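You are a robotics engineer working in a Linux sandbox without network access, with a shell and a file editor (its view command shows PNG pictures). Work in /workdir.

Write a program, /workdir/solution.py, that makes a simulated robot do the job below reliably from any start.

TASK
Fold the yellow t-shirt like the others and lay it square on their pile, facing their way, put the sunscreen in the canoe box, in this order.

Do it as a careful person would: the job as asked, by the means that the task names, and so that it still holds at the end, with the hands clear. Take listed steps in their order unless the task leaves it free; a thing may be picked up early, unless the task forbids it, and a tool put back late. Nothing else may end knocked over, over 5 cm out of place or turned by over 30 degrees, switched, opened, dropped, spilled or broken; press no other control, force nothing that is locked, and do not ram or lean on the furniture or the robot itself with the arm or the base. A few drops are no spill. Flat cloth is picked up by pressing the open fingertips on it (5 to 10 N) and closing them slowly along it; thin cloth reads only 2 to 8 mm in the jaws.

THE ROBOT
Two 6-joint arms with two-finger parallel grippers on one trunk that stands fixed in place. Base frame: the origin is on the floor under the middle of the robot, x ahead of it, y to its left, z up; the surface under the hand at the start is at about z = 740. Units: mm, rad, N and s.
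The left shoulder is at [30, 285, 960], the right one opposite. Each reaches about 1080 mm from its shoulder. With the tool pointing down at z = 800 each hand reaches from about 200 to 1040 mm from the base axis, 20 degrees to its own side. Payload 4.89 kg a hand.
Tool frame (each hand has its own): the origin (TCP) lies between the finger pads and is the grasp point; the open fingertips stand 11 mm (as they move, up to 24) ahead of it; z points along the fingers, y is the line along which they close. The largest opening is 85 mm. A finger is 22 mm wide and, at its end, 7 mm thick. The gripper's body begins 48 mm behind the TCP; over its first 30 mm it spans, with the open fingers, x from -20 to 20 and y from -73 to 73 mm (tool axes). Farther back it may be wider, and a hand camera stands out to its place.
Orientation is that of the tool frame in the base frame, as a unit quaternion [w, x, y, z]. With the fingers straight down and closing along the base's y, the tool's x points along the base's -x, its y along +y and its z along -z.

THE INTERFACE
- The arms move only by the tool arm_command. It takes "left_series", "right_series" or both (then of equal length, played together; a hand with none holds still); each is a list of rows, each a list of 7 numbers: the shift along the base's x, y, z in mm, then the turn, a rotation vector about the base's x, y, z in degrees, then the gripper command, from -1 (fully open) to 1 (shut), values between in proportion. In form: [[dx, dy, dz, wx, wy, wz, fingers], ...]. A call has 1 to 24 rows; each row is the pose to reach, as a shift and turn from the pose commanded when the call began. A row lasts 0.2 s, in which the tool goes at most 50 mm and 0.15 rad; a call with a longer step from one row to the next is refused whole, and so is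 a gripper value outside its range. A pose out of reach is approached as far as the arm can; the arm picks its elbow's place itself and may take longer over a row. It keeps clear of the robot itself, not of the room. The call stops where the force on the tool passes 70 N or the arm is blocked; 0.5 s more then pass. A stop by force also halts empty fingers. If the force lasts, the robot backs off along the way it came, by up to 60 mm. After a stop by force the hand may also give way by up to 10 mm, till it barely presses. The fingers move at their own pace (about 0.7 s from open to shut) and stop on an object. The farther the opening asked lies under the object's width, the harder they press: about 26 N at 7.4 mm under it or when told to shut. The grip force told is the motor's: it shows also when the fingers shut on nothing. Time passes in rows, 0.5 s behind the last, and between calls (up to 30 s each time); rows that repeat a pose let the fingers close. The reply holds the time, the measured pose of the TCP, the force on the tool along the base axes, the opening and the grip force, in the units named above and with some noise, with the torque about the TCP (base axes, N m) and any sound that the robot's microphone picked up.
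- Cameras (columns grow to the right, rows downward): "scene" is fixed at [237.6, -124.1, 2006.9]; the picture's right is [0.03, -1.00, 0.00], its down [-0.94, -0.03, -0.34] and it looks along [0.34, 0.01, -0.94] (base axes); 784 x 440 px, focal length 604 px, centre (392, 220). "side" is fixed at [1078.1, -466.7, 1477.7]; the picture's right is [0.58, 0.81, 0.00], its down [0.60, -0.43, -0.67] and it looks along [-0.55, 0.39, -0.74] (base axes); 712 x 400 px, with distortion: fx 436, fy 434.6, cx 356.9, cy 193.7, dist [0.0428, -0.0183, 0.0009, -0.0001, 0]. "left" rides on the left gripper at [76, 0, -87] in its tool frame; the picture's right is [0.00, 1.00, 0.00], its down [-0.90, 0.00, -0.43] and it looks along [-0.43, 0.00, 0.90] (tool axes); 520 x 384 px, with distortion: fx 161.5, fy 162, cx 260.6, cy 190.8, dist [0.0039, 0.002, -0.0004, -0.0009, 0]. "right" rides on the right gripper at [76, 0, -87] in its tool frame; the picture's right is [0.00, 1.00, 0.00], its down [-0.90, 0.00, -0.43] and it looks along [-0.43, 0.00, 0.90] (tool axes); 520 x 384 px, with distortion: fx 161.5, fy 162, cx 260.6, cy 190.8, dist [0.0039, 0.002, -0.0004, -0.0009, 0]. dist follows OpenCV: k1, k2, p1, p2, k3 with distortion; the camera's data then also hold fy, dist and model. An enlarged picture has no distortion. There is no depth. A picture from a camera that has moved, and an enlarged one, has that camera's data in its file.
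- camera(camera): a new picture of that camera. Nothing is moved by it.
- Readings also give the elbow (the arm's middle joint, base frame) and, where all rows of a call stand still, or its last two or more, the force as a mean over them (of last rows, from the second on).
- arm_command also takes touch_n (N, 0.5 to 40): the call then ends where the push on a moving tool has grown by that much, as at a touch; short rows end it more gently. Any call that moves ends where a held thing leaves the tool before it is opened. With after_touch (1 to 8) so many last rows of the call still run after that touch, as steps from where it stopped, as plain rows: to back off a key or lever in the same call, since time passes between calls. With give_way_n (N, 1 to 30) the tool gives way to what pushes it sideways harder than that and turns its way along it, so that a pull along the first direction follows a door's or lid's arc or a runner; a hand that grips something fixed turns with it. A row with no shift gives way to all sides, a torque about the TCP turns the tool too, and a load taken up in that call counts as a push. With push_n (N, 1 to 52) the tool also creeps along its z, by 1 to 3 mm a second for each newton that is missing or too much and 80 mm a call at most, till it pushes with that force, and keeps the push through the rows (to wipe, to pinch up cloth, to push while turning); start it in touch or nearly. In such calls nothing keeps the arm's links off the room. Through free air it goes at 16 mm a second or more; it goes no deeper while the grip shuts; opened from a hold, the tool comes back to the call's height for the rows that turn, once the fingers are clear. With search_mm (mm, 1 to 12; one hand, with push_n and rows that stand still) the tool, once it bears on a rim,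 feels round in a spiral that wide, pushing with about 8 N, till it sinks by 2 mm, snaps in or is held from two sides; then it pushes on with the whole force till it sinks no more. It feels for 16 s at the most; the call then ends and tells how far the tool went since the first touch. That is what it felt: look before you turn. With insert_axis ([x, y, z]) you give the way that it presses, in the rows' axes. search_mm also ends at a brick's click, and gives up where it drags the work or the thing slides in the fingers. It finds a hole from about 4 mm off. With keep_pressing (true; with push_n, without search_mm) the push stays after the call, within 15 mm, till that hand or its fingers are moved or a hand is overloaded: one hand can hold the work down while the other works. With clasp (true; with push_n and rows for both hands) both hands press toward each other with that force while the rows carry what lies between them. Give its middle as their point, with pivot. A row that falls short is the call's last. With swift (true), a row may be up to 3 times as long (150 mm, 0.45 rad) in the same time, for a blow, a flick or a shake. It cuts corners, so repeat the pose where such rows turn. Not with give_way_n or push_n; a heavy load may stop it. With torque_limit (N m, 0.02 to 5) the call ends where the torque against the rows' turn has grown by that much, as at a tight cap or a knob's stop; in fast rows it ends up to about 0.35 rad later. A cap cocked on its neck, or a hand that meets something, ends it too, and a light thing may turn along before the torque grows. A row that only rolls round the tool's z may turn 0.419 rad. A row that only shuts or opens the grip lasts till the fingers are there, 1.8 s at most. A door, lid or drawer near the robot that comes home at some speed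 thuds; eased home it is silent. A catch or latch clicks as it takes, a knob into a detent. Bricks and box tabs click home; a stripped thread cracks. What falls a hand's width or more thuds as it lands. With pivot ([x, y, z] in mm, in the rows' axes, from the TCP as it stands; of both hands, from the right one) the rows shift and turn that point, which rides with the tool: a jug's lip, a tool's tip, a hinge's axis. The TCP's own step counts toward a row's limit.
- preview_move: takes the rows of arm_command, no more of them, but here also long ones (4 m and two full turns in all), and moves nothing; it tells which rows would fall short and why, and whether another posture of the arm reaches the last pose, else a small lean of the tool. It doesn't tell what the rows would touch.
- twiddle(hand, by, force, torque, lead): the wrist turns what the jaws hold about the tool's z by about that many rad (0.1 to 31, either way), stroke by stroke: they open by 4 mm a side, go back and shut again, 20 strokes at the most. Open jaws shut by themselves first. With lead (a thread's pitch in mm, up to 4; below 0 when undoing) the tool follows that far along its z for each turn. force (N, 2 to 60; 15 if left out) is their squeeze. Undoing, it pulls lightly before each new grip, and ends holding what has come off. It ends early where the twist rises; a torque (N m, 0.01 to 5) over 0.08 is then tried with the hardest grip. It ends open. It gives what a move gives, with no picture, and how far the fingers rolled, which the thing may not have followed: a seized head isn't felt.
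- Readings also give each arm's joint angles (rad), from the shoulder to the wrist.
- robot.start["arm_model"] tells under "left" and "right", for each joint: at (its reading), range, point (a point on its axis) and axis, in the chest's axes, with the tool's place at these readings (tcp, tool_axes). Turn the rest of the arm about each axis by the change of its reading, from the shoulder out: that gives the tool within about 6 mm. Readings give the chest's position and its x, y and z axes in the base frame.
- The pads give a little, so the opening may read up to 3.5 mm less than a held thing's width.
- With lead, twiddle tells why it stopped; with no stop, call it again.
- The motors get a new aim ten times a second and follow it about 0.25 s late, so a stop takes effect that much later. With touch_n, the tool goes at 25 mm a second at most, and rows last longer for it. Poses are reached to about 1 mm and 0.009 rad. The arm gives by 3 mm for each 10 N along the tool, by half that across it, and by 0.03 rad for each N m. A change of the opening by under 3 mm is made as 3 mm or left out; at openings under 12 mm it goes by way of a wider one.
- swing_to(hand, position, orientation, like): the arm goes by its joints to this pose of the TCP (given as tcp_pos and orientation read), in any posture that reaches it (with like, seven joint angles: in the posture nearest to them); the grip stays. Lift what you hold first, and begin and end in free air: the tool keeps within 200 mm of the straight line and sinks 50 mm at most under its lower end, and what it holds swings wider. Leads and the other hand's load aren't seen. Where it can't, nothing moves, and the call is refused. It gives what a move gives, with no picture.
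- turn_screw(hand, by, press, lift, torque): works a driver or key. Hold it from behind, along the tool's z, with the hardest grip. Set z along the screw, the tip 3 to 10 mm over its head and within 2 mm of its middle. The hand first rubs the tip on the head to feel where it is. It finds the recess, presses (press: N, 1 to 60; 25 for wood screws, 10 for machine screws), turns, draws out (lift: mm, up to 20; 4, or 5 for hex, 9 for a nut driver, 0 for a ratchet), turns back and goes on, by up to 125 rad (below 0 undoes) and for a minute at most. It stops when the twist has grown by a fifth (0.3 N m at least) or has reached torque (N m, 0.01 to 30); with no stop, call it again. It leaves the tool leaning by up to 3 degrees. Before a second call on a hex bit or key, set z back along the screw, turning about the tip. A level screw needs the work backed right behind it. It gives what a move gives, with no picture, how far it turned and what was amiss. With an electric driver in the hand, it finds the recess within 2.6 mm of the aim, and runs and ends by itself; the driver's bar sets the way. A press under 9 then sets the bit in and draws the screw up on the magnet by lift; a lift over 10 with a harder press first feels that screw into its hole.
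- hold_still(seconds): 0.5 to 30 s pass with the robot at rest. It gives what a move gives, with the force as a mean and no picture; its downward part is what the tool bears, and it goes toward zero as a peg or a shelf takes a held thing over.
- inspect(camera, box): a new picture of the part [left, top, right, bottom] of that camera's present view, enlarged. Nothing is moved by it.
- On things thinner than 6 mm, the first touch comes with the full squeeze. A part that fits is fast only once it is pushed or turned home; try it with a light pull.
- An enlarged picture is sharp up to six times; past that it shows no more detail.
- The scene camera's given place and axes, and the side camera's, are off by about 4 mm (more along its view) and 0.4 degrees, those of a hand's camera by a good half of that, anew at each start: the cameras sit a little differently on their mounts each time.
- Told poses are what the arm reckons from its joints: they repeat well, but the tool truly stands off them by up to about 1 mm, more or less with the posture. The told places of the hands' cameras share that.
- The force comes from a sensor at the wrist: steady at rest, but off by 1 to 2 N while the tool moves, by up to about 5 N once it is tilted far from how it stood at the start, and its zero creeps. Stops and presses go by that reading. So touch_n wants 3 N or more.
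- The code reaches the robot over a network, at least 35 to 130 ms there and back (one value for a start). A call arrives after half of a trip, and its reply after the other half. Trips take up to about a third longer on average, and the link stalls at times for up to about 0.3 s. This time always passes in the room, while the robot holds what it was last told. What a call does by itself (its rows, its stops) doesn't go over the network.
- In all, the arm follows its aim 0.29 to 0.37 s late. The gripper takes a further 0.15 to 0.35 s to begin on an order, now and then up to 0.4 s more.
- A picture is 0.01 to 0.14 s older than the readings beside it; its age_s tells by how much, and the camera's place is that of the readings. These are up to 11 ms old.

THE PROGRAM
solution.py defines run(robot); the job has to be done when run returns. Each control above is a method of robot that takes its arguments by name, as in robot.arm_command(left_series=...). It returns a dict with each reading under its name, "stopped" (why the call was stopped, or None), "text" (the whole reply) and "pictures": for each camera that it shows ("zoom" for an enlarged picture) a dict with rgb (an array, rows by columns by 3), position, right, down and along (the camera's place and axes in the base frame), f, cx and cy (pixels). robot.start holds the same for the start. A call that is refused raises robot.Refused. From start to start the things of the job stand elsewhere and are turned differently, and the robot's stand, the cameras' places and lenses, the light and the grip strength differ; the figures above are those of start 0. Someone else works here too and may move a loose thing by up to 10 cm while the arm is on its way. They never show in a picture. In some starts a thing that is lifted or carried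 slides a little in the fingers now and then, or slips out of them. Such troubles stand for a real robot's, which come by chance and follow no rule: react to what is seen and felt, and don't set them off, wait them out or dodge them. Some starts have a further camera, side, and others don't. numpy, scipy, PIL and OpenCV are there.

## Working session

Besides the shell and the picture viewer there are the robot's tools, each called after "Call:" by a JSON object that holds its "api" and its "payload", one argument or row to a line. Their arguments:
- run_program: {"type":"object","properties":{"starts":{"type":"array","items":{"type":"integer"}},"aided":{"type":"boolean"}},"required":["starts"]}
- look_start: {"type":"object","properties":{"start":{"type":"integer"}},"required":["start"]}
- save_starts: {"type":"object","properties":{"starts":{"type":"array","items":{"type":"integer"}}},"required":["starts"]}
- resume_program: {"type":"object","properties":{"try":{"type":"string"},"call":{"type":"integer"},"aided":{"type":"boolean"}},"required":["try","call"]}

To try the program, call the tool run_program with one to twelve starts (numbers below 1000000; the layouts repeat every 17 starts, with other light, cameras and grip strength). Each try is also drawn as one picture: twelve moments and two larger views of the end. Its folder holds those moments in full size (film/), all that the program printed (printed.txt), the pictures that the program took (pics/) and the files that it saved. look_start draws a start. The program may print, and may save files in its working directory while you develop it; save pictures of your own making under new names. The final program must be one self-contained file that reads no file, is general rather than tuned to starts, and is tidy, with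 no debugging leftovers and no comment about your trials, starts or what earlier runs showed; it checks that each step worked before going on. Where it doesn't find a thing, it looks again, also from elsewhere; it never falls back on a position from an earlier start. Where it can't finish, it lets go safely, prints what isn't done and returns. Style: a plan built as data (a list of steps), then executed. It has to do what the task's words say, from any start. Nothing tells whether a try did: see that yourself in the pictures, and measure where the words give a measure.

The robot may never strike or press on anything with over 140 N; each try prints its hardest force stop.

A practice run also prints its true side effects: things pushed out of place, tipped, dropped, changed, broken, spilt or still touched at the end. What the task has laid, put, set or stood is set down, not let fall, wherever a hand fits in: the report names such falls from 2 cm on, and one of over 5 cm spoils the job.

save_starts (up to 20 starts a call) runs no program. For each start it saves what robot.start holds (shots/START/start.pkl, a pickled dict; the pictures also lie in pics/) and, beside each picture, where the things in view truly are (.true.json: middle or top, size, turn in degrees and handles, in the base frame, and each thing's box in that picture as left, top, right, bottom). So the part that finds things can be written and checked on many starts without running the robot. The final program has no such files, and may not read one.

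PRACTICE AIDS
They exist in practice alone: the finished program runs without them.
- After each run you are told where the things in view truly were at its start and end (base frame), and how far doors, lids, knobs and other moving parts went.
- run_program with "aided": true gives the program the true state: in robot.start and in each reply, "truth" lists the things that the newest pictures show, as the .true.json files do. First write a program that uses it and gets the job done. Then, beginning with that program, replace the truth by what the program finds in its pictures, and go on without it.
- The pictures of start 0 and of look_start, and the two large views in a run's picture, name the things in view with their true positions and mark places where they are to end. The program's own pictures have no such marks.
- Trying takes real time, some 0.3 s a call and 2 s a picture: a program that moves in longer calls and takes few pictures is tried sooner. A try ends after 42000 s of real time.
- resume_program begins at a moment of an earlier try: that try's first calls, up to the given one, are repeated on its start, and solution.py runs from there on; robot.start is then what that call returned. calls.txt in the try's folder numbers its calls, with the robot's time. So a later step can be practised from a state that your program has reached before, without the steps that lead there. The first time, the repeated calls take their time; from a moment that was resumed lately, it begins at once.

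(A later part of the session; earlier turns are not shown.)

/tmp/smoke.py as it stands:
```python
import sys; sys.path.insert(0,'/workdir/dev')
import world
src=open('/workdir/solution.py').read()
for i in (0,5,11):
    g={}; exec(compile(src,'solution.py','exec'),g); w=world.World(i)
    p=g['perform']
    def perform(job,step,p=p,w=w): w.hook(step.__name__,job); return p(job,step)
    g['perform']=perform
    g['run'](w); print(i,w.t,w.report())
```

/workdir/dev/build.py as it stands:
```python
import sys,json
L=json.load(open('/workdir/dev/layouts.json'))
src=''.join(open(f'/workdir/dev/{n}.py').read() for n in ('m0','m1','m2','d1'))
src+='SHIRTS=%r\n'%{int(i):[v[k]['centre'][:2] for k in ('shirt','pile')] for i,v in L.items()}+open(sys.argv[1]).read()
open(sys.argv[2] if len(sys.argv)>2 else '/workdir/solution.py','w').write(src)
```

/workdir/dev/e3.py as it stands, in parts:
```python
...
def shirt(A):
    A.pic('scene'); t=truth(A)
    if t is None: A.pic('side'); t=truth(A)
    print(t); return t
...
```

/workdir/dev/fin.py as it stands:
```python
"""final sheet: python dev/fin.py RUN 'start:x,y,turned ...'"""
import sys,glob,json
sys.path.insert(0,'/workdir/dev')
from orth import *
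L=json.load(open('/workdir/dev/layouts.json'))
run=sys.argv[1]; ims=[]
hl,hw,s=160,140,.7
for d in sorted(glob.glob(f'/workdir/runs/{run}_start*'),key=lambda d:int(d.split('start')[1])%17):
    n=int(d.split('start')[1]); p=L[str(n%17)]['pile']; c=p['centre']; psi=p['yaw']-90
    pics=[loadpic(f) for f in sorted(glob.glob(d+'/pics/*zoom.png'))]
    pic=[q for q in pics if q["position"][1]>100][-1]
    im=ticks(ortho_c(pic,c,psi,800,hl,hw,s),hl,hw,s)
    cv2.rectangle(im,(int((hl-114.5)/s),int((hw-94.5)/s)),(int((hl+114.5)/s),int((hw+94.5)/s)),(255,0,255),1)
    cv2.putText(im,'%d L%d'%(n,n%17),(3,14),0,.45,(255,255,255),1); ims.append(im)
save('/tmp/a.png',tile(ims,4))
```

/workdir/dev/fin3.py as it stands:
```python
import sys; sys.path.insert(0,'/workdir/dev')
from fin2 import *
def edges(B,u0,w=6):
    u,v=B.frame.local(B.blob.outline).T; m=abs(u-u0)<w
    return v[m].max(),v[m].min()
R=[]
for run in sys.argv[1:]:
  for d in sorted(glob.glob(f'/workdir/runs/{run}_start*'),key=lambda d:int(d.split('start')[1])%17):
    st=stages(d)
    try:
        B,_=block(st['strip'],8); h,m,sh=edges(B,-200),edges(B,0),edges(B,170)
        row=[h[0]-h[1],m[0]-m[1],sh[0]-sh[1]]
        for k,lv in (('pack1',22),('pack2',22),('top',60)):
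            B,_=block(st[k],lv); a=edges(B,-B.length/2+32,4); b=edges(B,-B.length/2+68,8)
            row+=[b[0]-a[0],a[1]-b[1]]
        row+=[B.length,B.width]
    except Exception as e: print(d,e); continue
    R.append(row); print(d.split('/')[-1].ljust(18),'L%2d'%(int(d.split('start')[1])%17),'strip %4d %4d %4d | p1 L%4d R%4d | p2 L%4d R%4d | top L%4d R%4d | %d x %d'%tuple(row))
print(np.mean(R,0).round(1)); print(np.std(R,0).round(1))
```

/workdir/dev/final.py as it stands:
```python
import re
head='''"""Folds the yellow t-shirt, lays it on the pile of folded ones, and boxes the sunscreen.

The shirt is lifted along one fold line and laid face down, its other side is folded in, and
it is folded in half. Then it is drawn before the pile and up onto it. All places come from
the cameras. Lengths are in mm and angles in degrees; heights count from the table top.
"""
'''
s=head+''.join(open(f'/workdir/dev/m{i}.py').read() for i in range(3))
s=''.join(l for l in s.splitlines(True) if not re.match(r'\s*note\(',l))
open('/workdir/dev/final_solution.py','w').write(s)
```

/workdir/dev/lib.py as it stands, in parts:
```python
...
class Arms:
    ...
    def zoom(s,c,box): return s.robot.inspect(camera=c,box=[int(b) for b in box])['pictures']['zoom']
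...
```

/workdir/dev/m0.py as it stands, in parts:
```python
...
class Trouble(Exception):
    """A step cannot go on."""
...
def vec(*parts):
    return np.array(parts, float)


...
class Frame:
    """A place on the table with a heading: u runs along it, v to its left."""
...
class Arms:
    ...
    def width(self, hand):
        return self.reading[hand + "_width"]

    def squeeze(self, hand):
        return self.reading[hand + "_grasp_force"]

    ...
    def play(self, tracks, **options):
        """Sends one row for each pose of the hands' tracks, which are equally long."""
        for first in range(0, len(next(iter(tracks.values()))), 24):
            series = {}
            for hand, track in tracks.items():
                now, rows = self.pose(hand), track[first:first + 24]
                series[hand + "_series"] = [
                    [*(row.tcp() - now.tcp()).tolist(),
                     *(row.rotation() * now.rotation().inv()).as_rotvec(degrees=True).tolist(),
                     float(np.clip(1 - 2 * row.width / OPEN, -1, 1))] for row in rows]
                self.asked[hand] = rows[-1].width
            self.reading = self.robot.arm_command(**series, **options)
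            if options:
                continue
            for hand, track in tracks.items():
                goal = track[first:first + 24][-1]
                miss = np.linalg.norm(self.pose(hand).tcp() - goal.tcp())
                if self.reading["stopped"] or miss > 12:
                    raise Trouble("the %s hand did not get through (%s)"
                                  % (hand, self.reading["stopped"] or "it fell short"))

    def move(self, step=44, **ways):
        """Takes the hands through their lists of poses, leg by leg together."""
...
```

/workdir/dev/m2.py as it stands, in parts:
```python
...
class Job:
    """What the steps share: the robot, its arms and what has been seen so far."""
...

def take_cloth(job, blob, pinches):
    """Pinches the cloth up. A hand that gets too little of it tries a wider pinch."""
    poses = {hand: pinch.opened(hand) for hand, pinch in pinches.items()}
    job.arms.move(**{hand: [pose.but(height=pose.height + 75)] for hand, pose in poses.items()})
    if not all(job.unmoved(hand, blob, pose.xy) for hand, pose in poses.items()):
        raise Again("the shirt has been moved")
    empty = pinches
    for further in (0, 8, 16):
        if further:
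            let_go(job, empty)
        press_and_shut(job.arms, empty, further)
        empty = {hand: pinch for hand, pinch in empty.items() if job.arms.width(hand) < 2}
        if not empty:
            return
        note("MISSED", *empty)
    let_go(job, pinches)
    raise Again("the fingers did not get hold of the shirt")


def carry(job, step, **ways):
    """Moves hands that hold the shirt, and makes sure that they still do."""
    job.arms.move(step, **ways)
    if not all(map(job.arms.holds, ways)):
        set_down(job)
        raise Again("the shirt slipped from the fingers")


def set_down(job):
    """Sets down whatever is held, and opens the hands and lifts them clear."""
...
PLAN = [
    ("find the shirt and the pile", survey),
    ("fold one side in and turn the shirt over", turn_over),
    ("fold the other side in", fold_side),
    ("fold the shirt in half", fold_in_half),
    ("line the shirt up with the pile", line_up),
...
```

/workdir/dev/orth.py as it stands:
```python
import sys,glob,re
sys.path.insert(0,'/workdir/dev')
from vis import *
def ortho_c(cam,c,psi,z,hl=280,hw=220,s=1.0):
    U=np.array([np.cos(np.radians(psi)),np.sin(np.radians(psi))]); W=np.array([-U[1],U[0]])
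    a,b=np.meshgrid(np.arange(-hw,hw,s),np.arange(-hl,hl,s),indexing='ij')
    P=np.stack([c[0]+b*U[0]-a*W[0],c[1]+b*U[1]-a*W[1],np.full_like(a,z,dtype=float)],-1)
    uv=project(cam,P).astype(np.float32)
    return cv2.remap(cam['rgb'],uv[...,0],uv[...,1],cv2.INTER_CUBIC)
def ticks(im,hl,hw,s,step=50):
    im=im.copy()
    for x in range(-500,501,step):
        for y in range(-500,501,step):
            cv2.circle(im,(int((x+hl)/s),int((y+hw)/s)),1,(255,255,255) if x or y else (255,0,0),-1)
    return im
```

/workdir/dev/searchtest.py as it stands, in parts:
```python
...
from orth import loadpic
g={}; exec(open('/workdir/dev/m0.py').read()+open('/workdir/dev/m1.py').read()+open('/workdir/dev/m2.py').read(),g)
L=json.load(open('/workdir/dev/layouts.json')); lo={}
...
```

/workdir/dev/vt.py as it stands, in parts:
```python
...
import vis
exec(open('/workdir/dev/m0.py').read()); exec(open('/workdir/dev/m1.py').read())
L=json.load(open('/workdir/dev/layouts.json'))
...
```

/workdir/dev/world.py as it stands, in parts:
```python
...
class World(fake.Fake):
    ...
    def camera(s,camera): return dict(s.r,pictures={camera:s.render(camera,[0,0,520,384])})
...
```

View /tmp/a.png

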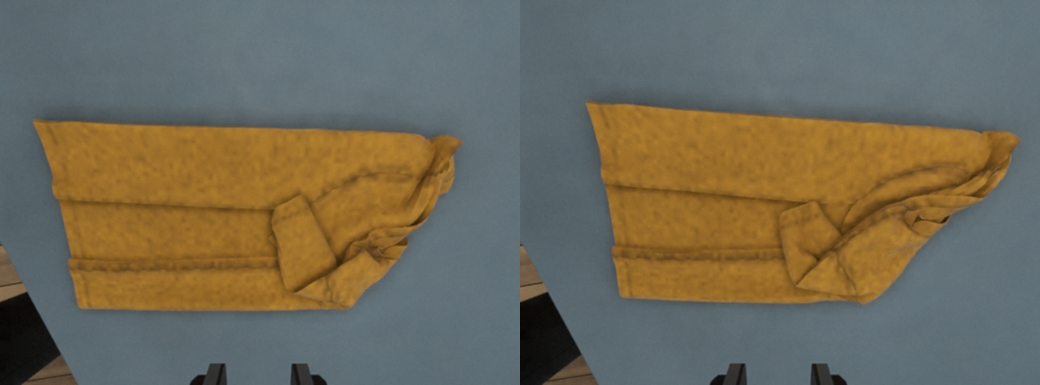

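```bash
cd /workdir; cp dev/m2.py dev/m2_025.py; cp dev/m0.py dev/m0_025.py; python - <<'E'
def sub(f,a,b):
    s=open(f).read(); assert s.count(a)==1,(f,a,s.count(a)); open(f,'w').write(s.replace(a,b))
f='dev/m2.py'
sub(f,'''def take_cloth(job, blob, pinches):
''','''def has_enough(arms, hand):
    """Whether a pinch will bear the cloth: a thin one has to be squeezed hard."""
    return arms.width(hand) >= (2.0 if arms.squeeze(hand) > 15 else 2.6)


def take_cloth(job, blob, pinches):
''')
sub(f,'''if job.arms.width(hand) < 2}''','''if not has_enough(job.arms, hand)}''')
sub(f,'''    job.arms.move(step, **ways)
    if not all(map(job.arms.holds, ways)):
''','''    try:
        job.arms.move(step, **ways)
    except Trouble:
        if all(map(job.arms.holds, ways)):
            raise
    if not all(map(job.arms.holds, ways)):
''')
sub('dev/m0.py','''                if self.reading["stopped"] or miss > 12:
                    raise Trouble("the %s hand did not get through (%s)"
                                  % (hand, self.reading["stopped"] or "it fell short"))
''','''                if self.reading["stopped"] or miss > 12:
                    raise Trouble(self.reading["stopped"] or "the %s hand fell short of its goal" % hand)
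''')
E
sed -n '/def has_enough/,/^def set_down/p' dev/m2.py; cat > dev/b9.py <<'E'
VARIANTS={}
_Job=Job.__init__
def init(s,robot):
    robot.start=dict(robot.start,pictures=robot.camera(camera='scene')['pictures'])
    _Job(s,robot); s.table.low,s.table.high=vec(285,-590),vec(1035,708)
    s.size=vec(228,187); s.pile_top=38; s.emblem=vec(5,0); s.cloth=Frame((560,150),-10)
    class O: pass
    s.shirt=O(); s.shirt.length=446; s.pile=O(); s.pile.frame=Frame((827,484),8); s.pile.blob=O(); s.pile.blob.height=31
Job.__init__=init
PLAN[:]=PLAN[3:5]
E
python dev/build.py dev/b9.py; python - <<'E'
import glob,re,collections
C=collections.Counter()
for run in ('017','018','019','020'):
  for d in sorted(glob.glob(f'/workdir/runs/{run}_start*')):
    step=None; T=[]
    for l in open(d+'/log.txt'):
        if l.startswith('STEP'): step=l.split()[1]
        if l.startswith('  t='): T.append((step,l))
    for i,(s,l) in enumerate(T):
        if 'push_n' in l and i+2<len(T) and 'push_n' not in T[i+1][1]:
            for h,w,g in re.findall(r'\| (\w) .*? w([\d.]+) g(\d+)',l):
                w,g=float(w),int(g); C[s,h,'all']+=1
                if 2<=w<2.6 and g<=15: C[s,h,'thin+weak']+=1
                if w<2: C[s,h,'empty']+=1
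print(sorted(C.items()))
E
```

```text
def has_enough(arms, hand):
    """Whether a pinch will bear the cloth: a thin one has to be squeezed hard."""
    return arms.width(hand) >= (2.0 if arms.squeeze(hand) > 15 else 2.6)


def take_cloth(job, blob, pinches):
    """Pinches the cloth up. A hand that gets too little of it tries a wider pinch."""
    poses = {hand: pinch.opened(hand) for hand, pinch in pinches.items()}
    job.arms.move(**{hand: [pose.but(height=pose.height + 75)] for hand, pose in poses.items()})
    if not all(job.unmoved(hand, blob, pose.xy) for hand, pose in poses.items()):
        raise Again("the shirt has been moved")
    empty = pinches
    for further in (0, 8, 16):
        if further:
            let_go(job, empty)
        press_and_shut(job.arms, empty, further)
        empty = {hand: pinch for hand, pinch in empty.items() if not has_enough(job.arms, hand)}
        if not empty:
            return
        note("MISSED", *empty)
    let_go(job, pinches)
    raise Again("the fingers did not get hold of the shirt")


def carry(job, step, **ways):
    """Moves hands that hold the shirt, and makes sure that they still do."""
    try:
        job.arms.move(step, **ways)
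    except Trouble:
        if all(map(job.arms.holds, ways)):
            raise
    if not all(map(job.arms.holds, ways)):
        set_down(job)
        raise Again("the shirt slipped from the fingers")


def set_down(job):
[(('fold_in_half', 'l', 'all'), 47), (('fold_in_half', 'r', 'all'), 50), (('fold_in_half', 'r', 'empty'), 1), (('fold_in_half', 'r', 'thin+weak'), 5), (('fold_side', 'l', 'all'), 47), (('fold_side', 'l', 'thin+weak'), 1), (('fold_side', 'r', 'all'), 47), (('lay_on_pile', 'l', 'all'), 51), (('lay_on_pile', 'l', 'empty'), 8), (('line_up', 'l', 'all'), 43), (('square_up', 'l', 'all'), 3), (('turn_over', 'l', 'all'), 48), (('turn_over', 'r', 'all'), 48)]
```

Call:
{"api": "resume_program", "payload": {
  "try": "025_start281895",
  "call": 40
}}

```text
start 281895: the program ran to its end; ended at 144 s after 28 calls; force stops 0; side effects: none; picture: runs/030_start281895/film.png
truly, at the start (base frame, mm): yellow t-shirt middle [757.0, 36.0, 742.0], its own corners (two of the hem, then the upper outer ends) [[993.0, -125.0, 742.0], [984.0, 208.0, 742.0], [636.0, 285.0, 743.0], [649.0, -219.0, 743.0]], the middle of its top edge [554.0, 31.0, 742.0], 100% lying open; sunscreen middle [861.0, -320.0, 789.0], turned 175.0 degrees; camp box top [640.0, -336.0, 744.0], turned 116.0 degrees; canoe box middle [640.0, -336.0, 767.0], turned 116.0 degrees
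truly, at the end (base frame, mm): yellow t-shirt middle [599.0, 226.0, 752.0], its own corners (two of the hem, then the upper outer ends) [[524.0, 171.0, 751.0], [525.0, 240.0, 747.0], [562.0, 163.0, 753.0], [588.0, 193.0, 745.0]], the middle of its top edge [485.0, 207.0, 749.0], 28% lying open; sunscreen middle [861.0, -320.0, 789.0], turned 175.0 degrees; camp box top [640.0, -336.0, 744.0], turned 116.0 degrees; canoe box middle [640.0, -336.0, 767.0], turned 116.0 degrees; folded yellow t-shirt middle [827.0, 484.0, 771.0], turned 98.0 degrees; folded yellow t-shirt middle [827.0, 475.0, 750.0], turned 96.0 degrees
The shirt lies folded on the pile, and the sunscreen is in the canoe box.
```

```bash
cd /workdir; cat runs/030_start281895/log.txt | cut -c1-170
```

```text
STEP fold_in_half 1
  t=95.0   | l (551 109) h230 y-99 F[0, 0, 0] w30.0 g0 
FOUND shirt [571.1, 152.5] 78096 null
  block [574.3, 152.2] -10.2 444.5 183.1
  t=98.0   | l (779 189) h82 y-100 F[0, 0, 1] w36.0 g0 | r (752 48) h83 y79 F[-1, 0, 0] w36.4 g0 
  changed 0.0
  changed 171.2
  t=99.7   | l (779 190) h8 y-100 F[0, 0, 1] w36.0 g0 | r (751 48) h7 y79 F[0, 0, 1] w36.4 g0 
  t=100.9 {'push_n': 7}  | l (779 190) h3 y-100 F[0, 0, 1] w36.0 g0 | r (751 49) h2 y79 F[0, 0, 2] w36.4 g0 
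  t=103.1 {'push_n': 7}  | l (763 192) h4 y-100 F[2, -1, 7] w4.4 g30 | r (735 51) h4 y79 F[1, 0, 7] w0.0 g1 
MISSED right
  t=106.6   | r (739 50) h65 y79 F[0, -1, 0] w26.0 g0 
  t=108.0   | r (747 48) h8 y79 F[0, 0, 0] w44.8 g0 
  t=109.2 {'push_n': 7}  | r (747 48) h2 y79 F[0, 0, 0] w44.8 g0 
  t=111.4 {'push_n': 7}  | r (728 52) h4 y79 F[1, 0, 8] w5.2 g20 
  t=118.0   | l (388 258) h58 y-100 F[0, -2, 0] w4.4 g31 | r (364 111) h57 y79 F[0, 1, 0] w4.0 g31 
  t=121.0   | l (378 260) h122 y-100 F[0, -1, 0] w26.4 g0 | r (355 113) h122 y79 F[0, 1, 0] w26.0 g0 
STEP line_up 243
  t=124.4   | r (579 -290) h220 y79 F[0, 0, 0] w26.0 g0 
  t=127.8   | l (864 462) h217 y-30 F[0, 0, 0] w26.4 g0 
FOUND pile [830.1, 482.7] 36678 null
  block [827.6, 482.2] 9.4 220.3 177.7
  t=131.4   | l (411 134) h190 y-100 F[1, 0, 0] w26.0 g0 
FOUND shirt [432.8, 178.8] 38165 null
  block [427.6, 179.9] -10.4 227.5 178.9
  pale 2097.7
  emblem [4.6, 5.1]
  to go [154.4, 76.5] 19.8 6.1
  t=133.2   | l (530 169) h87 y-100 F[0, 0, 0] w45.2 g0 
  changed 0.0
  t=134.8   | l (529 169) h12 y-100 F[0, 1, 1] w45.2 g0 
  t=135.9 {'push_n': 7}  | l (528 170) h7 y-100 F[1, 0, 0] w45.2 g0 
  t=138.8 {'push_n': 7}  | l (508 173) h4 y-100 F[1, 0, 5] w4.8 g21 
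  t=141.7   | l (669 248) h21 y-80 F[0, 0, 0] w4.4 g18 
  t=144.3   | l (669 249) h86 y-80 F[0, 0, 0] w30.4 g0 
END {}
```

```bash
cd /workdir; python dev/final.py; cp dev/final_solution.py solution.py; diff dev/final_025.py solution.py; python /tmp/smoke.py; ls runs/030_start281895/pics/*zoom.png; python - <<'E'
import glob,cv2,numpy as np,random
f=sorted(glob.glob('/workdir/runs/030_start281895/pics/*zoom.png'))
cv2.imwrite('/tmp/a.png',np.hstack([cv2.imread(f[0]),cv2.imread(f[-2])]))
random.seed(4242)
print([17*random.randrange(20,58000)+l for l in (0,1,3,5,6,7,9,10,12,13,15,16)])
E
```

```text
173,174c173
<                     raise Trouble("the %s hand did not get through (%s)"
<                                   % (hand, self.reading["stopped"] or "it fell short"))
---
>                     raise Trouble(self.reading["stopped"] or "the %s hand fell short of its goal" % hand)
523a523,527
> def has_enough(arms, hand):
>     """Whether a pinch will bear the cloth: a thin one has to be squeezed hard."""
>     return arms.width(hand) >= (2.0 if arms.squeeze(hand) > 15 else 2.6)
> 
> 
535c539
<         empty = {hand: pinch for hand, pinch in empty.items() if job.arms.width(hand) < 2}
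---
>         empty = {hand: pinch for hand, pinch in empty.items() if not has_enough(job.arms, hand)}
544c548,552
<     job.arms.move(step, **ways)
---
>     try:
>         job.arms.move(step, **ways)
>     except Trouble:
>         if all(map(job.arms.holds, ways)):
>             raise
The shirt lies folded on the pile, and the sunscreen is in the canoe box.
0 147.20000000000007 {}
The shirt lies folded on the pile, and the sunscreen is in the canoe box.
5 149.4 {('fold_in_half', 'gap'): (26.24, 'w1w2/w1w2')}
The shirt lies folded on the pile, and the sunscreen is in the canoe box.
11 146.80000000000007 {('fold_in_half', 'gap'): (19.78, 'w0w1/w1w2')}
runs/030_start281895/pics/055_zoom.png
runs/030_start281895/pics/058_zoom.png
runs/030_start281895/pics/059_zoom.png
runs/030_start281895/pics/075_zoom.png
runs/030_start281895/pics/078_zoom.png
runs/030_start281895/pics/080_zoom.png
[961197, 463455, 147121, 32033, 687282, 435139, 422527, 357962, 306845, 206359, 574717, 550323]
```

View /tmp/a.png

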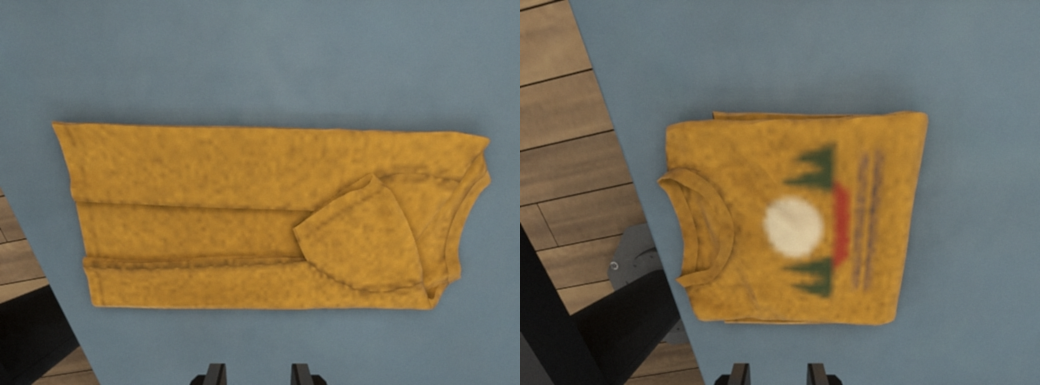

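Call:
{"api": "run_program", "payload": {
  "starts": [961197,463455,147121,32033,687282,435139,422527,357962,306845,206359,574717,550323]
}}

```text
start 961197: the program ran to its end; ended at 194 s after 97 calls; force stops 0; side effects: none; picture: runs/031_start961197/film.png
truly, at the start (base frame, mm): yellow t-shirt middle [712.0, 75.0, 742.0], its own corners (two of the hem, then the upper outer ends) [[932.0, -106.0, 742.0], [954.0, 226.0, 742.0], [614.0, 335.0, 743.0], [581.0, -169.0, 743.0]], the middle of its top edge [509.0, 89.0, 742.0], 100% lying open; sunscreen middle [809.0, -384.0, 789.0], turned 96.0 degrees; camp box top [642.0, -328.0, 744.0], turned 67.0 degrees; canoe box middle [642.0, -328.0, 767.0], turned 67.0 degrees
truly, at the end (base frame, mm): yellow t-shirt middle [736.0, 510.0, 794.0], its own corners (two of the hem, then the upper outer ends) [[640.0, 452.0, 789.0], [644.0, 512.0, 788.0], [704.0, 445.0, 799.0], [771.0, 529.0, 793.0]], the middle of its top edge [631.0, 465.0, 788.0], 26% lying open; sunscreen middle [643.0, -326.0, 793.0], turned 95.0 degrees; camp box top [642.0, -328.0, 744.0], turned 67.0 degrees; canoe box middle [642.0, -328.0, 767.0], turned 67.0 degrees; folded yellow t-shirt middle [720.0, 508.0, 771.0], turned 103.0 degrees; folded yellow t-shirt middle [721.0, 499.0, 750.0], turned 100.0 degrees
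The shirt lies folded on the pile, and the sunscreen is in the canoe box.

start 463455: the program ran to its end; ended at 180 s after 95 calls; force stops 0; side effects: none; picture: runs/031_start463455/film.png
truly, at the start (base frame, mm): yellow t-shirt middle [757.0, 36.0, 742.0], its own corners (two of the hem, then the upper outer ends) [[993.0, -125.0, 742.0], [984.0, 208.0, 742.0], [636.0, 285.0, 743.0], [649.0, -219.0, 743.0]], the middle of its top edge [554.0, 31.0, 742.0], 100% lying open; sunscreen middle [861.0, -320.0, 789.0], turned 175.0 degrees; camp box top [640.0, -336.0, 744.0], turned 116.0 degrees; canoe box middle [640.0, -336.0, 767.0], turned 116.0 degrees
truly, at the end (base frame, mm): yellow t-shirt middle [844.0, 482.0, 792.0], its own corners (two of the hem, then the upper outer ends) [[761.0, 446.0, 791.0], [773.0, 514.0, 788.0], [808.0, 414.0, 795.0], [797.0, 515.0, 789.0]], the middle of its top edge [721.0, 462.0, 783.0], 30% lying open; sunscreen middle [642.0, -335.0, 793.0], turned 175.0 degrees; camp box top [640.0, -336.0, 744.0], turned 116.0 degrees; canoe box middle [640.0, -336.0, 767.0], turned 116.0 degrees; folded yellow t-shirt middle [827.0, 484.0, 771.0], turned 98.0 degrees; folded yellow t-shirt middle [827.0, 475.0, 750.0], turned 96.0 degrees
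The shirt lies folded on the pile, and the sunscreen is in the canoe box.

start 147121: the program ran to its end; ended at 176 s after 95 calls; force stops 0; side effects: none; picture: runs/031_start147121/film.png
truly, at the start (base frame, mm): yellow t-shirt middle [680.0, 74.0, 742.0], its own corners (two of the hem, then the upper outer ends) [[928.0, -66.0, 742.0], [892.0, 265.0, 742.0], [539.0, 313.0, 743.0], [593.0, -189.0, 743.0]], the middle of its top edge [478.0, 52.0, 742.0], 100% lying open; sunscreen middle [845.0, -298.0, 789.0], turned -3.0 degrees; camp box top [583.0, -265.0, 744.0], turned 168.0 degrees; canoe box middle [583.0, -265.0, 767.0], turned 168.0 degrees; folded yellow t-shirt middle [666.0, 519.0, 771.0], turned 98.0 degrees; folded yellow t-shirt middle [666.0, 511.0, 750.0], turned 95.0 degrees
truly, at the end (base frame, mm): yellow t-shirt middle [682.0, 518.0, 793.0], its own corners (two of the hem, then the upper outer ends) [[607.0, 452.0, 791.0], [600.0, 527.0, 789.0], [646.0, 449.0, 799.0], [662.0, 544.0, 789.0]], the middle of its top edge [565.0, 499.0, 783.0], 28% lying open; sunscreen middle [585.0, -265.0, 793.0], turned -3.0 degrees; camp box top [583.0, -265.0, 744.0], turned 168.0 degrees; canoe box middle [583.0, -265.0, 767.0], turned 168.0 degrees; folded yellow t-shirt middle [666.0, 520.0, 771.0], turned 98.0 degrees; folded yellow t-shirt middle [666.0, 511.0, 750.0], turned 95.0 degrees
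The shirt lies folded on the pile, and the sunscreen is in the canoe box.

start 32033: the program ran to its end; ended at 175 s after 95 calls; force stops 0; side effects: none; picture: runs/031_start32033/film.png
truly, at the start (base frame, mm): yellow t-shirt middle [761.0, 128.0, 742.0], its own corners (two of the hem, then the upper outer ends) [[992.0, -39.0, 742.0], [993.0, 294.0, 742.0], [647.0, 381.0, 743.0], [646.0, -124.0, 743.0]], the middle of its top edge [558.0, 128.0, 742.0], 100% lying open; sunscreen middle [857.0, -145.0, 789.0], turned 126.0 degrees; camp box top [749.0, -275.0, 744.0], turned 82.0 degrees; canoe box middle [749.0, -275.0, 767.0], turned 82.0 degrees; folded yellow t-shirt middle [823.0, 571.0, 771.0], turned 84.0 degrees; folded yellow t-shirt middle [825.0, 573.0, 750.0], turned 82.0 degrees
truly, at the end (base frame, mm): yellow t-shirt middle [839.0, 567.0, 795.0], its own corners (two of the hem, then the upper outer ends) [[756.0, 548.0, 791.0], [767.0, 606.0, 788.0], [784.0, 531.0, 804.0], [854.0, 556.0, 786.0]], the middle of its top edge [720.0, 569.0, 783.0], 28% lying open; sunscreen middle [744.0, -272.0, 793.0], turned 126.0 degrees; camp box top [749.0, -275.0, 744.0], turned 82.0 degrees; canoe box middle [749.0, -275.0, 767.0], turned 82.0 degrees; folded yellow t-shirt middle [823.0, 571.0, 771.0], turned 84.0 degrees; folded yellow t-shirt middle [825.0, 573.0, 750.0], turned 82.0 degrees
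The shirt lies folded on the pile, and the sunscreen is in the canoe box.

start 687282: the program ran to its end; ended at 180 s after 95 calls; force stops 0; side effects: none; picture: runs/031_start687282/film.png
truly, at the start (base frame, mm): yellow t-shirt middle [782.0, 145.0, 742.0], its own corners (two of the hem, then the upper outer ends) [[1013.0, -22.0, 742.0], [1013.0, 311.0, 742.0], [667.0, 397.0, 743.0], [667.0, -107.0, 743.0]], the middle of its top edge [579.0, 145.0, 742.0], 100% lying open; sunscreen middle [866.0, -50.0, 789.0], turned -96.0 degrees; camp box top [793.0, -311.0, 744.0], turned 137.0 degrees; canoe box middle [793.0, -311.0, 767.0], turned 137.0 degrees
truly, at the end (base frame, mm): yellow t-shirt middle [853.0, 540.0, 793.0], its own corners (two of the hem, then the upper outer ends) [[754.0, 512.0, 790.0], [788.0, 577.0, 788.0], [790.0, 502.0, 797.0], [854.0, 551.0, 787.0]], the middle of its top edge [736.0, 560.0, 783.0], 28% lying open; sunscreen middle [793.0, -309.0, 793.0], turned -95.0 degrees; camp box top [793.0, -311.0, 744.0], turned 137.0 degrees; canoe box middle [793.0, -311.0, 767.0], turned 137.0 degrees; folded yellow t-shirt middle [846.0, 557.0, 771.0], turned 72.0 degrees; folded yellow t-shirt middle [848.0, 552.0, 750.0], turned 70.0 degrees
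The shirt lies folded on the pile, and the sunscreen is in the canoe box.

start 435139: the program ran to its end; ended at 179 s after 96 calls; force stops 0; side effects: none; picture: runs/031_start435139/film.png
truly, at the start (base frame, mm): yellow t-shirt middle [711.0, 76.0, 742.0], its own corners (two of the hem, then the upper outer ends) [[942.0, -91.0, 742.0], [943.0, 242.0, 742.0], [597.0, 328.0, 743.0], [596.0, -176.0, 743.0]], the middle of its top edge [508.0, 76.0, 742.0], 100% lying open; sunscreen middle [862.0, -310.0, 789.0], turned 86.0 degrees; camp box top [722.0, -338.0, 744.0], turned 57.0 degrees; canoe box middle [722.0, -338.0, 767.0], turned 57.0 degrees
truly, at the end (base frame, mm): yellow t-shirt middle [764.0, 479.0, 793.0], its own corners (two of the hem, then the upper outer ends) [[683.0, 439.0, 791.0], [686.0, 523.0, 796.0], [720.0, 430.0, 802.0], [735.0, 520.0, 789.0]], the middle of its top edge [648.0, 478.0, 783.0], 28% lying open; sunscreen middle [726.0, -336.0, 793.0], turned 86.0 degrees; camp box top [722.0, -338.0, 744.0], turned 57.0 degrees; canoe box middle [722.0, -338.0, 767.0], turned 57.0 degrees; folded yellow t-shirt middle [749.0, 482.0, 771.0], turned 89.0 degrees; folded yellow t-shirt middle [751.0, 480.0, 750.0], turned 87.0 degrees
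The shirt lies folded on the pile, and the sunscreen is in the canoe box.

start 422527: the program ran to its end; ended at 190 s after 96 calls; force stops 0; side effects: none; picture: runs/031_start422527/film.png
truly, at the start (base frame, mm): yellow t-shirt middle [782.0, 145.0, 742.0], its own corners (two of the hem, then the upper outer ends) [[1013.0, -22.0, 742.0], [1013.0, 311.0, 742.0], [667.0, 397.0, 743.0], [667.0, -107.0, 743.0]], the middle of its top edge [579.0, 145.0, 742.0], 100% lying open; sunscreen middle [878.0, -295.0, 789.0], turned 168.0 degrees; camp box top [702.0, -264.0, 744.0], turned 80.0 degrees; canoe box middle [702.0, -264.0, 767.0], turned 80.0 degrees
truly, at the end (base frame, mm): yellow t-shirt middle [774.0, 529.0, 793.0], its own corners (two of the hem, then the upper outer ends) [[676.0, 502.0, 791.0], [702.0, 570.0, 793.0], [712.0, 488.0, 796.0], [765.0, 574.0, 790.0]], the middle of its top edge [660.0, 559.0, 783.0], 29% lying open; sunscreen middle [701.0, -264.0, 793.0], turned 168.0 degrees; camp box top [702.0, -264.0, 744.0], turned 80.0 degrees; canoe box middle [702.0, -264.0, 767.0], turned 80.0 degrees; folded yellow t-shirt middle [759.0, 538.0, 771.0], turned 76.0 degrees; folded yellow t-shirt middle [761.0, 536.0, 750.0], turned 73.0 degrees
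The shirt lies folded on the pile, and the sunscreen is in the canoe box.

start 357962: the program ran to its end; ended at 185 s after 95 calls; force stops 0; side effects: none; picture: runs/031_start357962/film.png
truly, at the start (base frame, mm): yellow t-shirt middle [701.0, 140.0, 742.0], its own corners (two of the hem, then the upper outer ends) [[927.0, -34.0, 742.0], [938.0, 299.0, 742.0], [595.0, 396.0, 743.0], [578.0, -108.0, 743.0]], the middle of its top edge [498.0, 147.0, 742.0], 100% lying open; sunscreen middle [830.0, -222.0, 789.0], turned 8.0 degrees; camp box top [686.0, -182.0, 744.0], turned 99.0 degrees; canoe box middle [686.0, -182.0, 767.0], turned 99.0 degrees
truly, at the end (base frame, mm): yellow t-shirt middle [714.0, 577.0, 793.0], its own corners (two of the hem, then the upper outer ends) [[624.0, 578.0, 789.0], [667.0, 624.0, 790.0], [642.0, 553.0, 800.0], [712.0, 614.0, 790.0]], the middle of its top edge [601.0, 623.0, 783.0], 29% lying open; sunscreen middle [679.0, -181.0, 793.0], turned 8.0 degrees; camp box top [686.0, -182.0, 744.0], turned 99.0 degrees; canoe box middle [686.0, -182.0, 767.0], turned 99.0 degrees; folded yellow t-shirt middle [708.0, 589.0, 771.0], turned 62.0 degrees; folded yellow t-shirt middle [710.0, 581.0, 750.0], turned 60.0 degrees
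The shirt lies folded on the pile, and the sunscreen is in the canoe box.

start 306845: the program ran to its end; ended at 183 s after 95 calls; force stops 0; side effects: none; picture: runs/031_start306845/film.png
truly, at the start (base frame, mm): yellow t-shirt middle [752.0, 120.0, 742.0], its own corners (two of the hem, then the upper outer ends) [[975.0, -58.0, 742.0], [992.0, 275.0, 742.0], [650.0, 378.0, 743.0], [625.0, -126.0, 743.0]], the middle of its top edge [549.0, 131.0, 742.0], 100% lying open; sunscreen middle [898.0, -146.0, 789.0], turned -101.0 degrees; camp box top [782.0, -200.0, 744.0], turned 93.0 degrees; canoe box middle [782.0, -200.0, 767.0], turned 93.0 degrees; folded yellow t-shirt middle [749.0, 552.0, 771.0], turned 81.0 degrees; folded yellow t-shirt middle [751.0, 554.0, 750.0], turned 78.0 degrees
truly, at the end (base frame, mm): yellow t-shirt middle [759.0, 544.0, 793.0], its own corners (two of the hem, then the upper outer ends) [[670.0, 501.0, 790.0], [689.0, 572.0, 789.0], [704.0, 493.0, 796.0], [746.0, 554.0, 786.0]], the middle of its top edge [641.0, 558.0, 783.0], 29% lying open; sunscreen middle [784.0, -198.0, 793.0], turned -100.0 degrees; camp box top [782.0, -200.0, 744.0], turned 93.0 degrees; canoe box middle [782.0, -200.0, 767.0], turned 93.0 degrees; folded yellow t-shirt middle [749.0, 552.0, 771.0], turned 81.0 degrees; folded yellow t-shirt middle [751.0, 554.0, 750.0], turned 78.0 degrees
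The shirt lies folded on the pile, and the sunscreen is in the canoe box.

start 206359: the program ran to its end; ended at 183 s after 96 calls; force stops 0; side effects: none; picture: runs/031_start206359/film.png
truly, at the start (base frame, mm): yellow t-shirt middle [721.0, 121.0, 742.0], its own corners (two of the hem, then the upper outer ends) [[961.0, -33.0, 742.0], [943.0, 299.0, 742.0], [593.0, 367.0, 743.0], [620.0, -137.0, 743.0]], the middle of its top edge [518.0, 110.0, 742.0], 100% lying open; sunscreen middle [915.0, -194.0, 789.0], turned 93.0 degrees; camp box top [713.0, -243.0, 744.0], turned 86.0 degrees; canoe box middle [713.0, -243.0, 767.0], turned 86.0 degrees; folded yellow t-shirt middle [775.0, 541.0, 771.0], turned 86.0 degrees; folded yellow t-shirt middle [777.0, 542.0, 750.0], turned 83.0 degrees
truly, at the end (base frame, mm): yellow t-shirt middle [791.0, 538.0, 794.0], its own corners (two of the hem, then the upper outer ends) [[697.0, 497.0, 792.0], [716.0, 574.0, 794.0], [748.0, 482.0, 797.0], [778.0, 543.0, 786.0]], the middle of its top edge [677.0, 542.0, 783.0], 28% lying open; sunscreen middle [714.0, -243.0, 793.0], turned 94.0 degrees; camp box top [713.0, -243.0, 744.0], turned 86.0 degrees; canoe box middle [713.0, -243.0, 767.0], turned 86.0 degrees; folded yellow t-shirt middle [776.0, 541.0, 771.0], turned 86.0 degrees; folded yellow t-shirt middle [777.0, 542.0, 750.0], turned 83.0 degrees
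The shirt lies folded on the pile, and the sunscreen is in the canoe box.

start 574717: the program ran to its end; ended at 180 s after 95 calls; force stops 0; side effects: none; picture: runs/031_start574717/film.png
truly, at the start (base frame, mm): yellow t-shirt middle [778.0, 130.0, 742.0], its own corners (two of the hem, then the upper outer ends) [[1003.0, -45.0, 742.0], [1015.0, 288.0, 742.0], [672.0, 387.0, 743.0], [654.0, -118.0, 743.0]], the middle of its top edge [575.0, 138.0, 742.0], 100% lying open; sunscreen middle [800.0, -82.0, 789.0], turned 87.0 degrees; camp box top [928.0, -329.0, 744.0], turned 95.0 degrees; canoe box middle [928.0, -329.0, 767.0], turned 95.0 degrees
truly, at the end (base frame, mm): yellow t-shirt middle [759.0, 564.0, 793.0], its own corners (two of the hem, then the upper outer ends) [[681.0, 502.0, 790.0], [681.0, 566.0, 789.0], [728.0, 502.0, 798.0], [722.0, 603.0, 790.0]], the middle of its top edge [648.0, 529.0, 783.0], 28% lying open; sunscreen middle [926.0, -331.0, 793.0], turned 87.0 degrees; camp box top [928.0, -329.0, 744.0], turned 95.0 degrees; canoe box middle [928.0, -329.0, 767.0], turned 95.0 degrees; folded yellow t-shirt middle [742.0, 559.0, 771.0], turned 103.0 degrees; folded yellow t-shirt middle [743.0, 550.0, 750.0], turned 100.0 degrees
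The shirt lies folded on the pile, and the sunscreen is in the canoe box.

start 550323: the program ran to its end; ended at 193 s after 96 calls; force stops 0; side effects: none; picture: runs/031_start550323/film.png
truly, at the start (base frame, mm): yellow t-shirt middle [634.0, 132.0, 742.0], its own corners (two of the hem, then the upper outer ends) [[874.0, -23.0, 742.0], [857.0, 310.0, 742.0], [507.0, 378.0, 743.0], [532.0, -126.0, 743.0]], the middle of its top edge [431.0, 121.0, 742.0], 100% lying open; sunscreen middle [864.0, -102.0, 789.0], turned -129.0 degrees; camp box top [673.0, -278.0, 744.0], turned 109.0 degrees; canoe box middle [673.0, -278.0, 767.0], turned 109.0 degrees
truly, at the end (base frame, mm): yellow t-shirt middle [789.0, 505.0, 792.0], its own corners (two of the hem, then the upper outer ends) [[677.0, 459.0, 793.0], [694.0, 539.0, 789.0], [747.0, 457.0, 797.0], [771.0, 536.0, 786.0]], the middle of its top edge [685.0, 524.0, 789.0], 28% lying open; sunscreen middle [673.0, -279.0, 793.0], turned -129.0 degrees; camp box top [673.0, -278.0, 744.0], turned 109.0 degrees; canoe box middle [673.0, -278.0, 767.0], turned 109.0 degrees; folded yellow t-shirt middle [774.0, 521.0, 771.0], turned 79.0 degrees; folded yellow t-shirt middle [776.0, 522.0, 750.0], turned 77.0 degrees
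The shirt lies folded on the pile, and the sunscreen is in the canoe box.
```

```bash
cd /workdir; python dev/fin3.py 031; python dev/fin.py 031
```

```text
031_start961197    L 0 strip  182  178  167 | p1 L   0 R   1 | p2 L   0 R   0 | top L   0 R   0 | 225 x 176
031_start463455    L 1 strip  183  178  176 | p1 L  32 R  -1 | p2 L  26 R   0 | top L  20 R   1 | 234 x 190
031_start147121    L 3 strip  188  179  169 | p1 L  14 R   4 | p2 L  12 R   4 | top L   0 R  10 | 226 x 178
031_start32033     L 5 strip  182  184  181 | p1 L   3 R   0 | p2 L   3 R   0 | top L   0 R   5 | 226 x 185
031_start687282    L 6 strip  185  180  170 | p1 L  11 R   1 | p2 L  10 R   2 | top L   0 R   7 | 225 x 183
031_start435139    L 7 strip  189  187  176 | p1 L  13 R   2 | p2 L  12 R   2 | top L   0 R   9 | 223 x 183
031_start422527    L 9 strip  185  177  174 | p1 L   3 R   2 | p2 L   0 R   3 | top L  -1 R   6 | 224 x 181
031_start357962    L10 strip  181  183  176 | p1 L  10 R  -1 | p2 L   6 R  -1 | top L   2 R   0 | 232 x 177
031_start306845    L12 strip  182  180  175 | p1 L   8 R  10 | p2 L   7 R   9 | top L   1 R  11 | 228 x 179
031_start206359    L13 strip  182  181  176 | p1 L  12 R  -2 | p2 L  12 R  -1 | top L   0 R   0 | 223 x 179
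031_start574717    L15 strip  179  182  175 | p1 L   7 R  -1 | p2 L   8 R  -2 | top L   0 R   0 | 220 x 178
031_start550323    L16 strip  188  190  187 | p1 L   1 R   0 | p2 L   0 R   0 | top L  -1 R  -5 | 216 x 185
[184.4 182.1 175.7  10.    1.2   8.4   1.5   1.9   3.9 225.6 181.8]
[2.8 3.5 5.  8.1 3.4 7.3 3.3 5.7 4.9 4.7 4.1]
```

View /tmp/a.png

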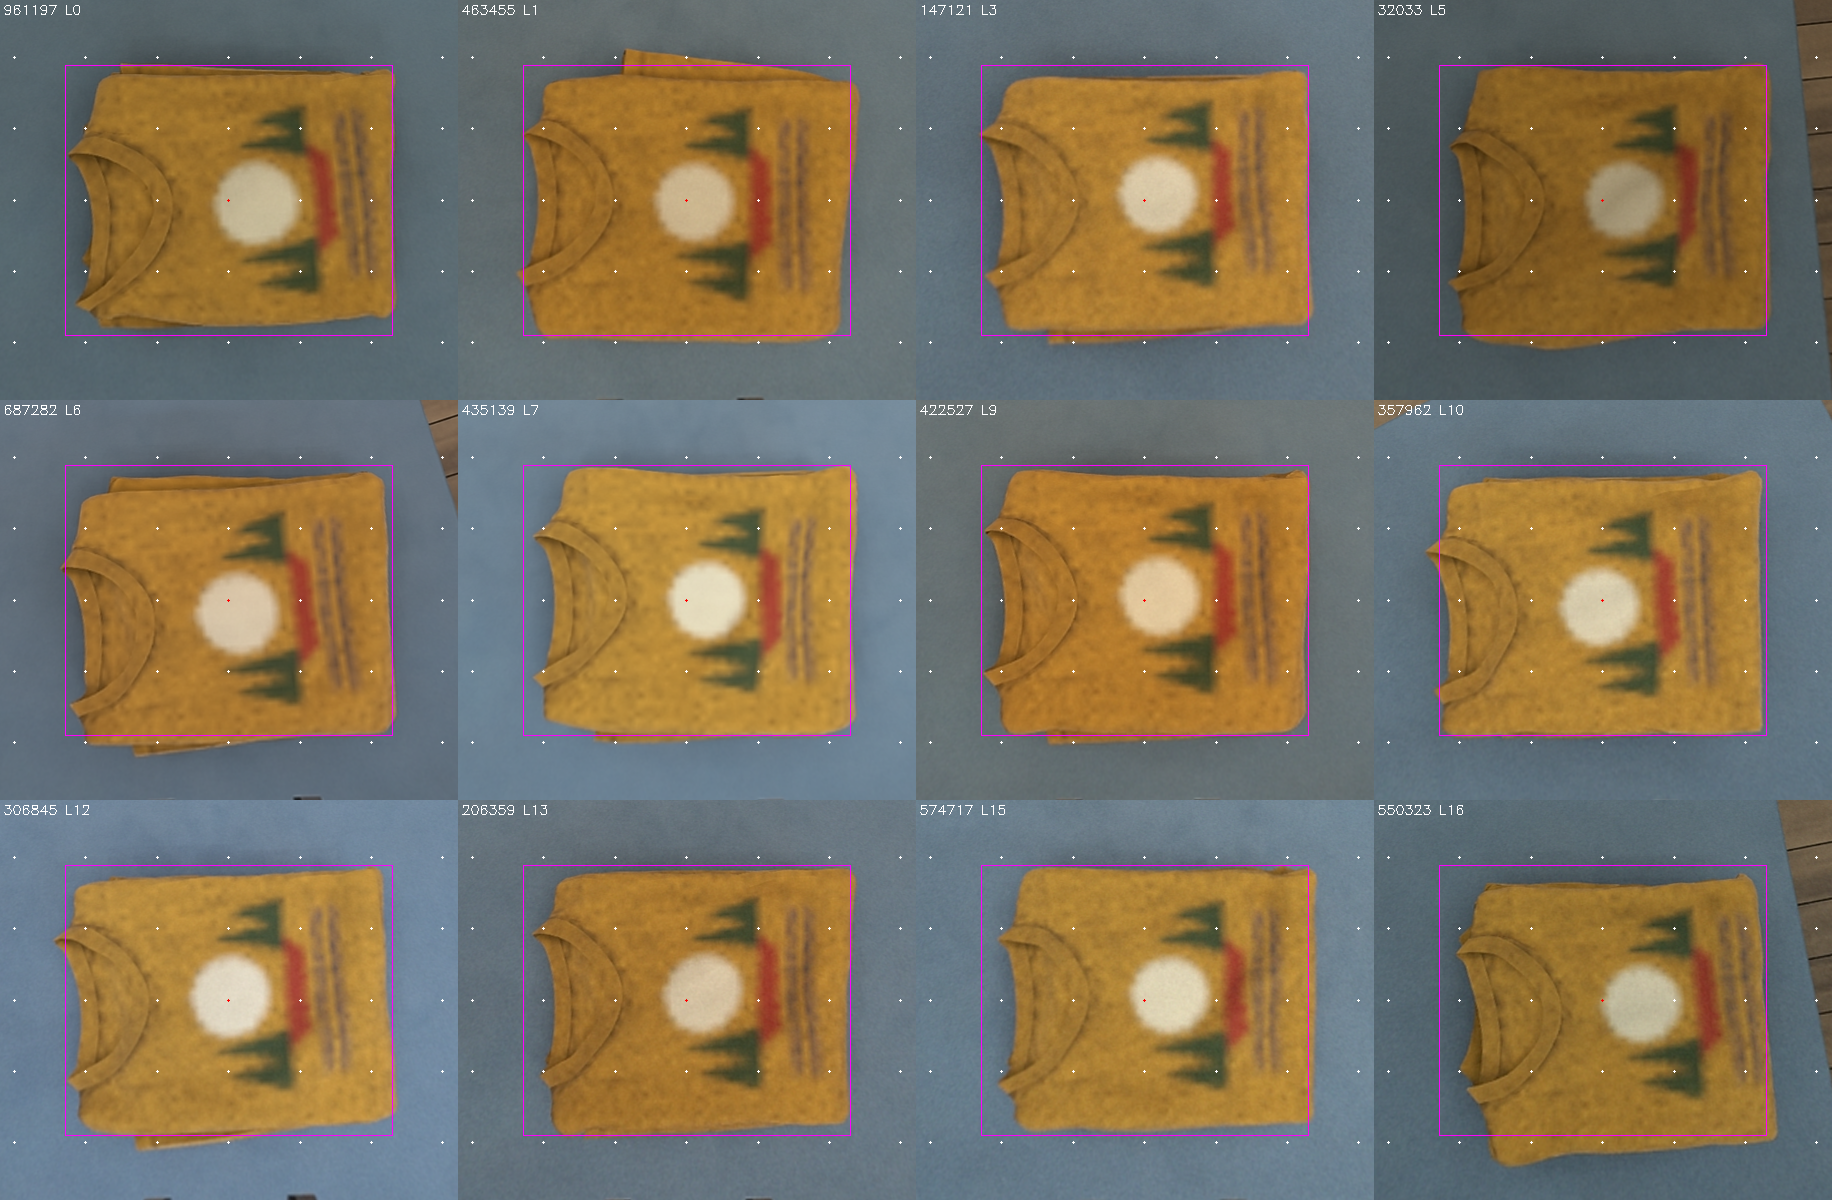

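```bash
cd /workdir; python dev/fin2.py 031 463455,550323,961197
```

```text
(no output)
```

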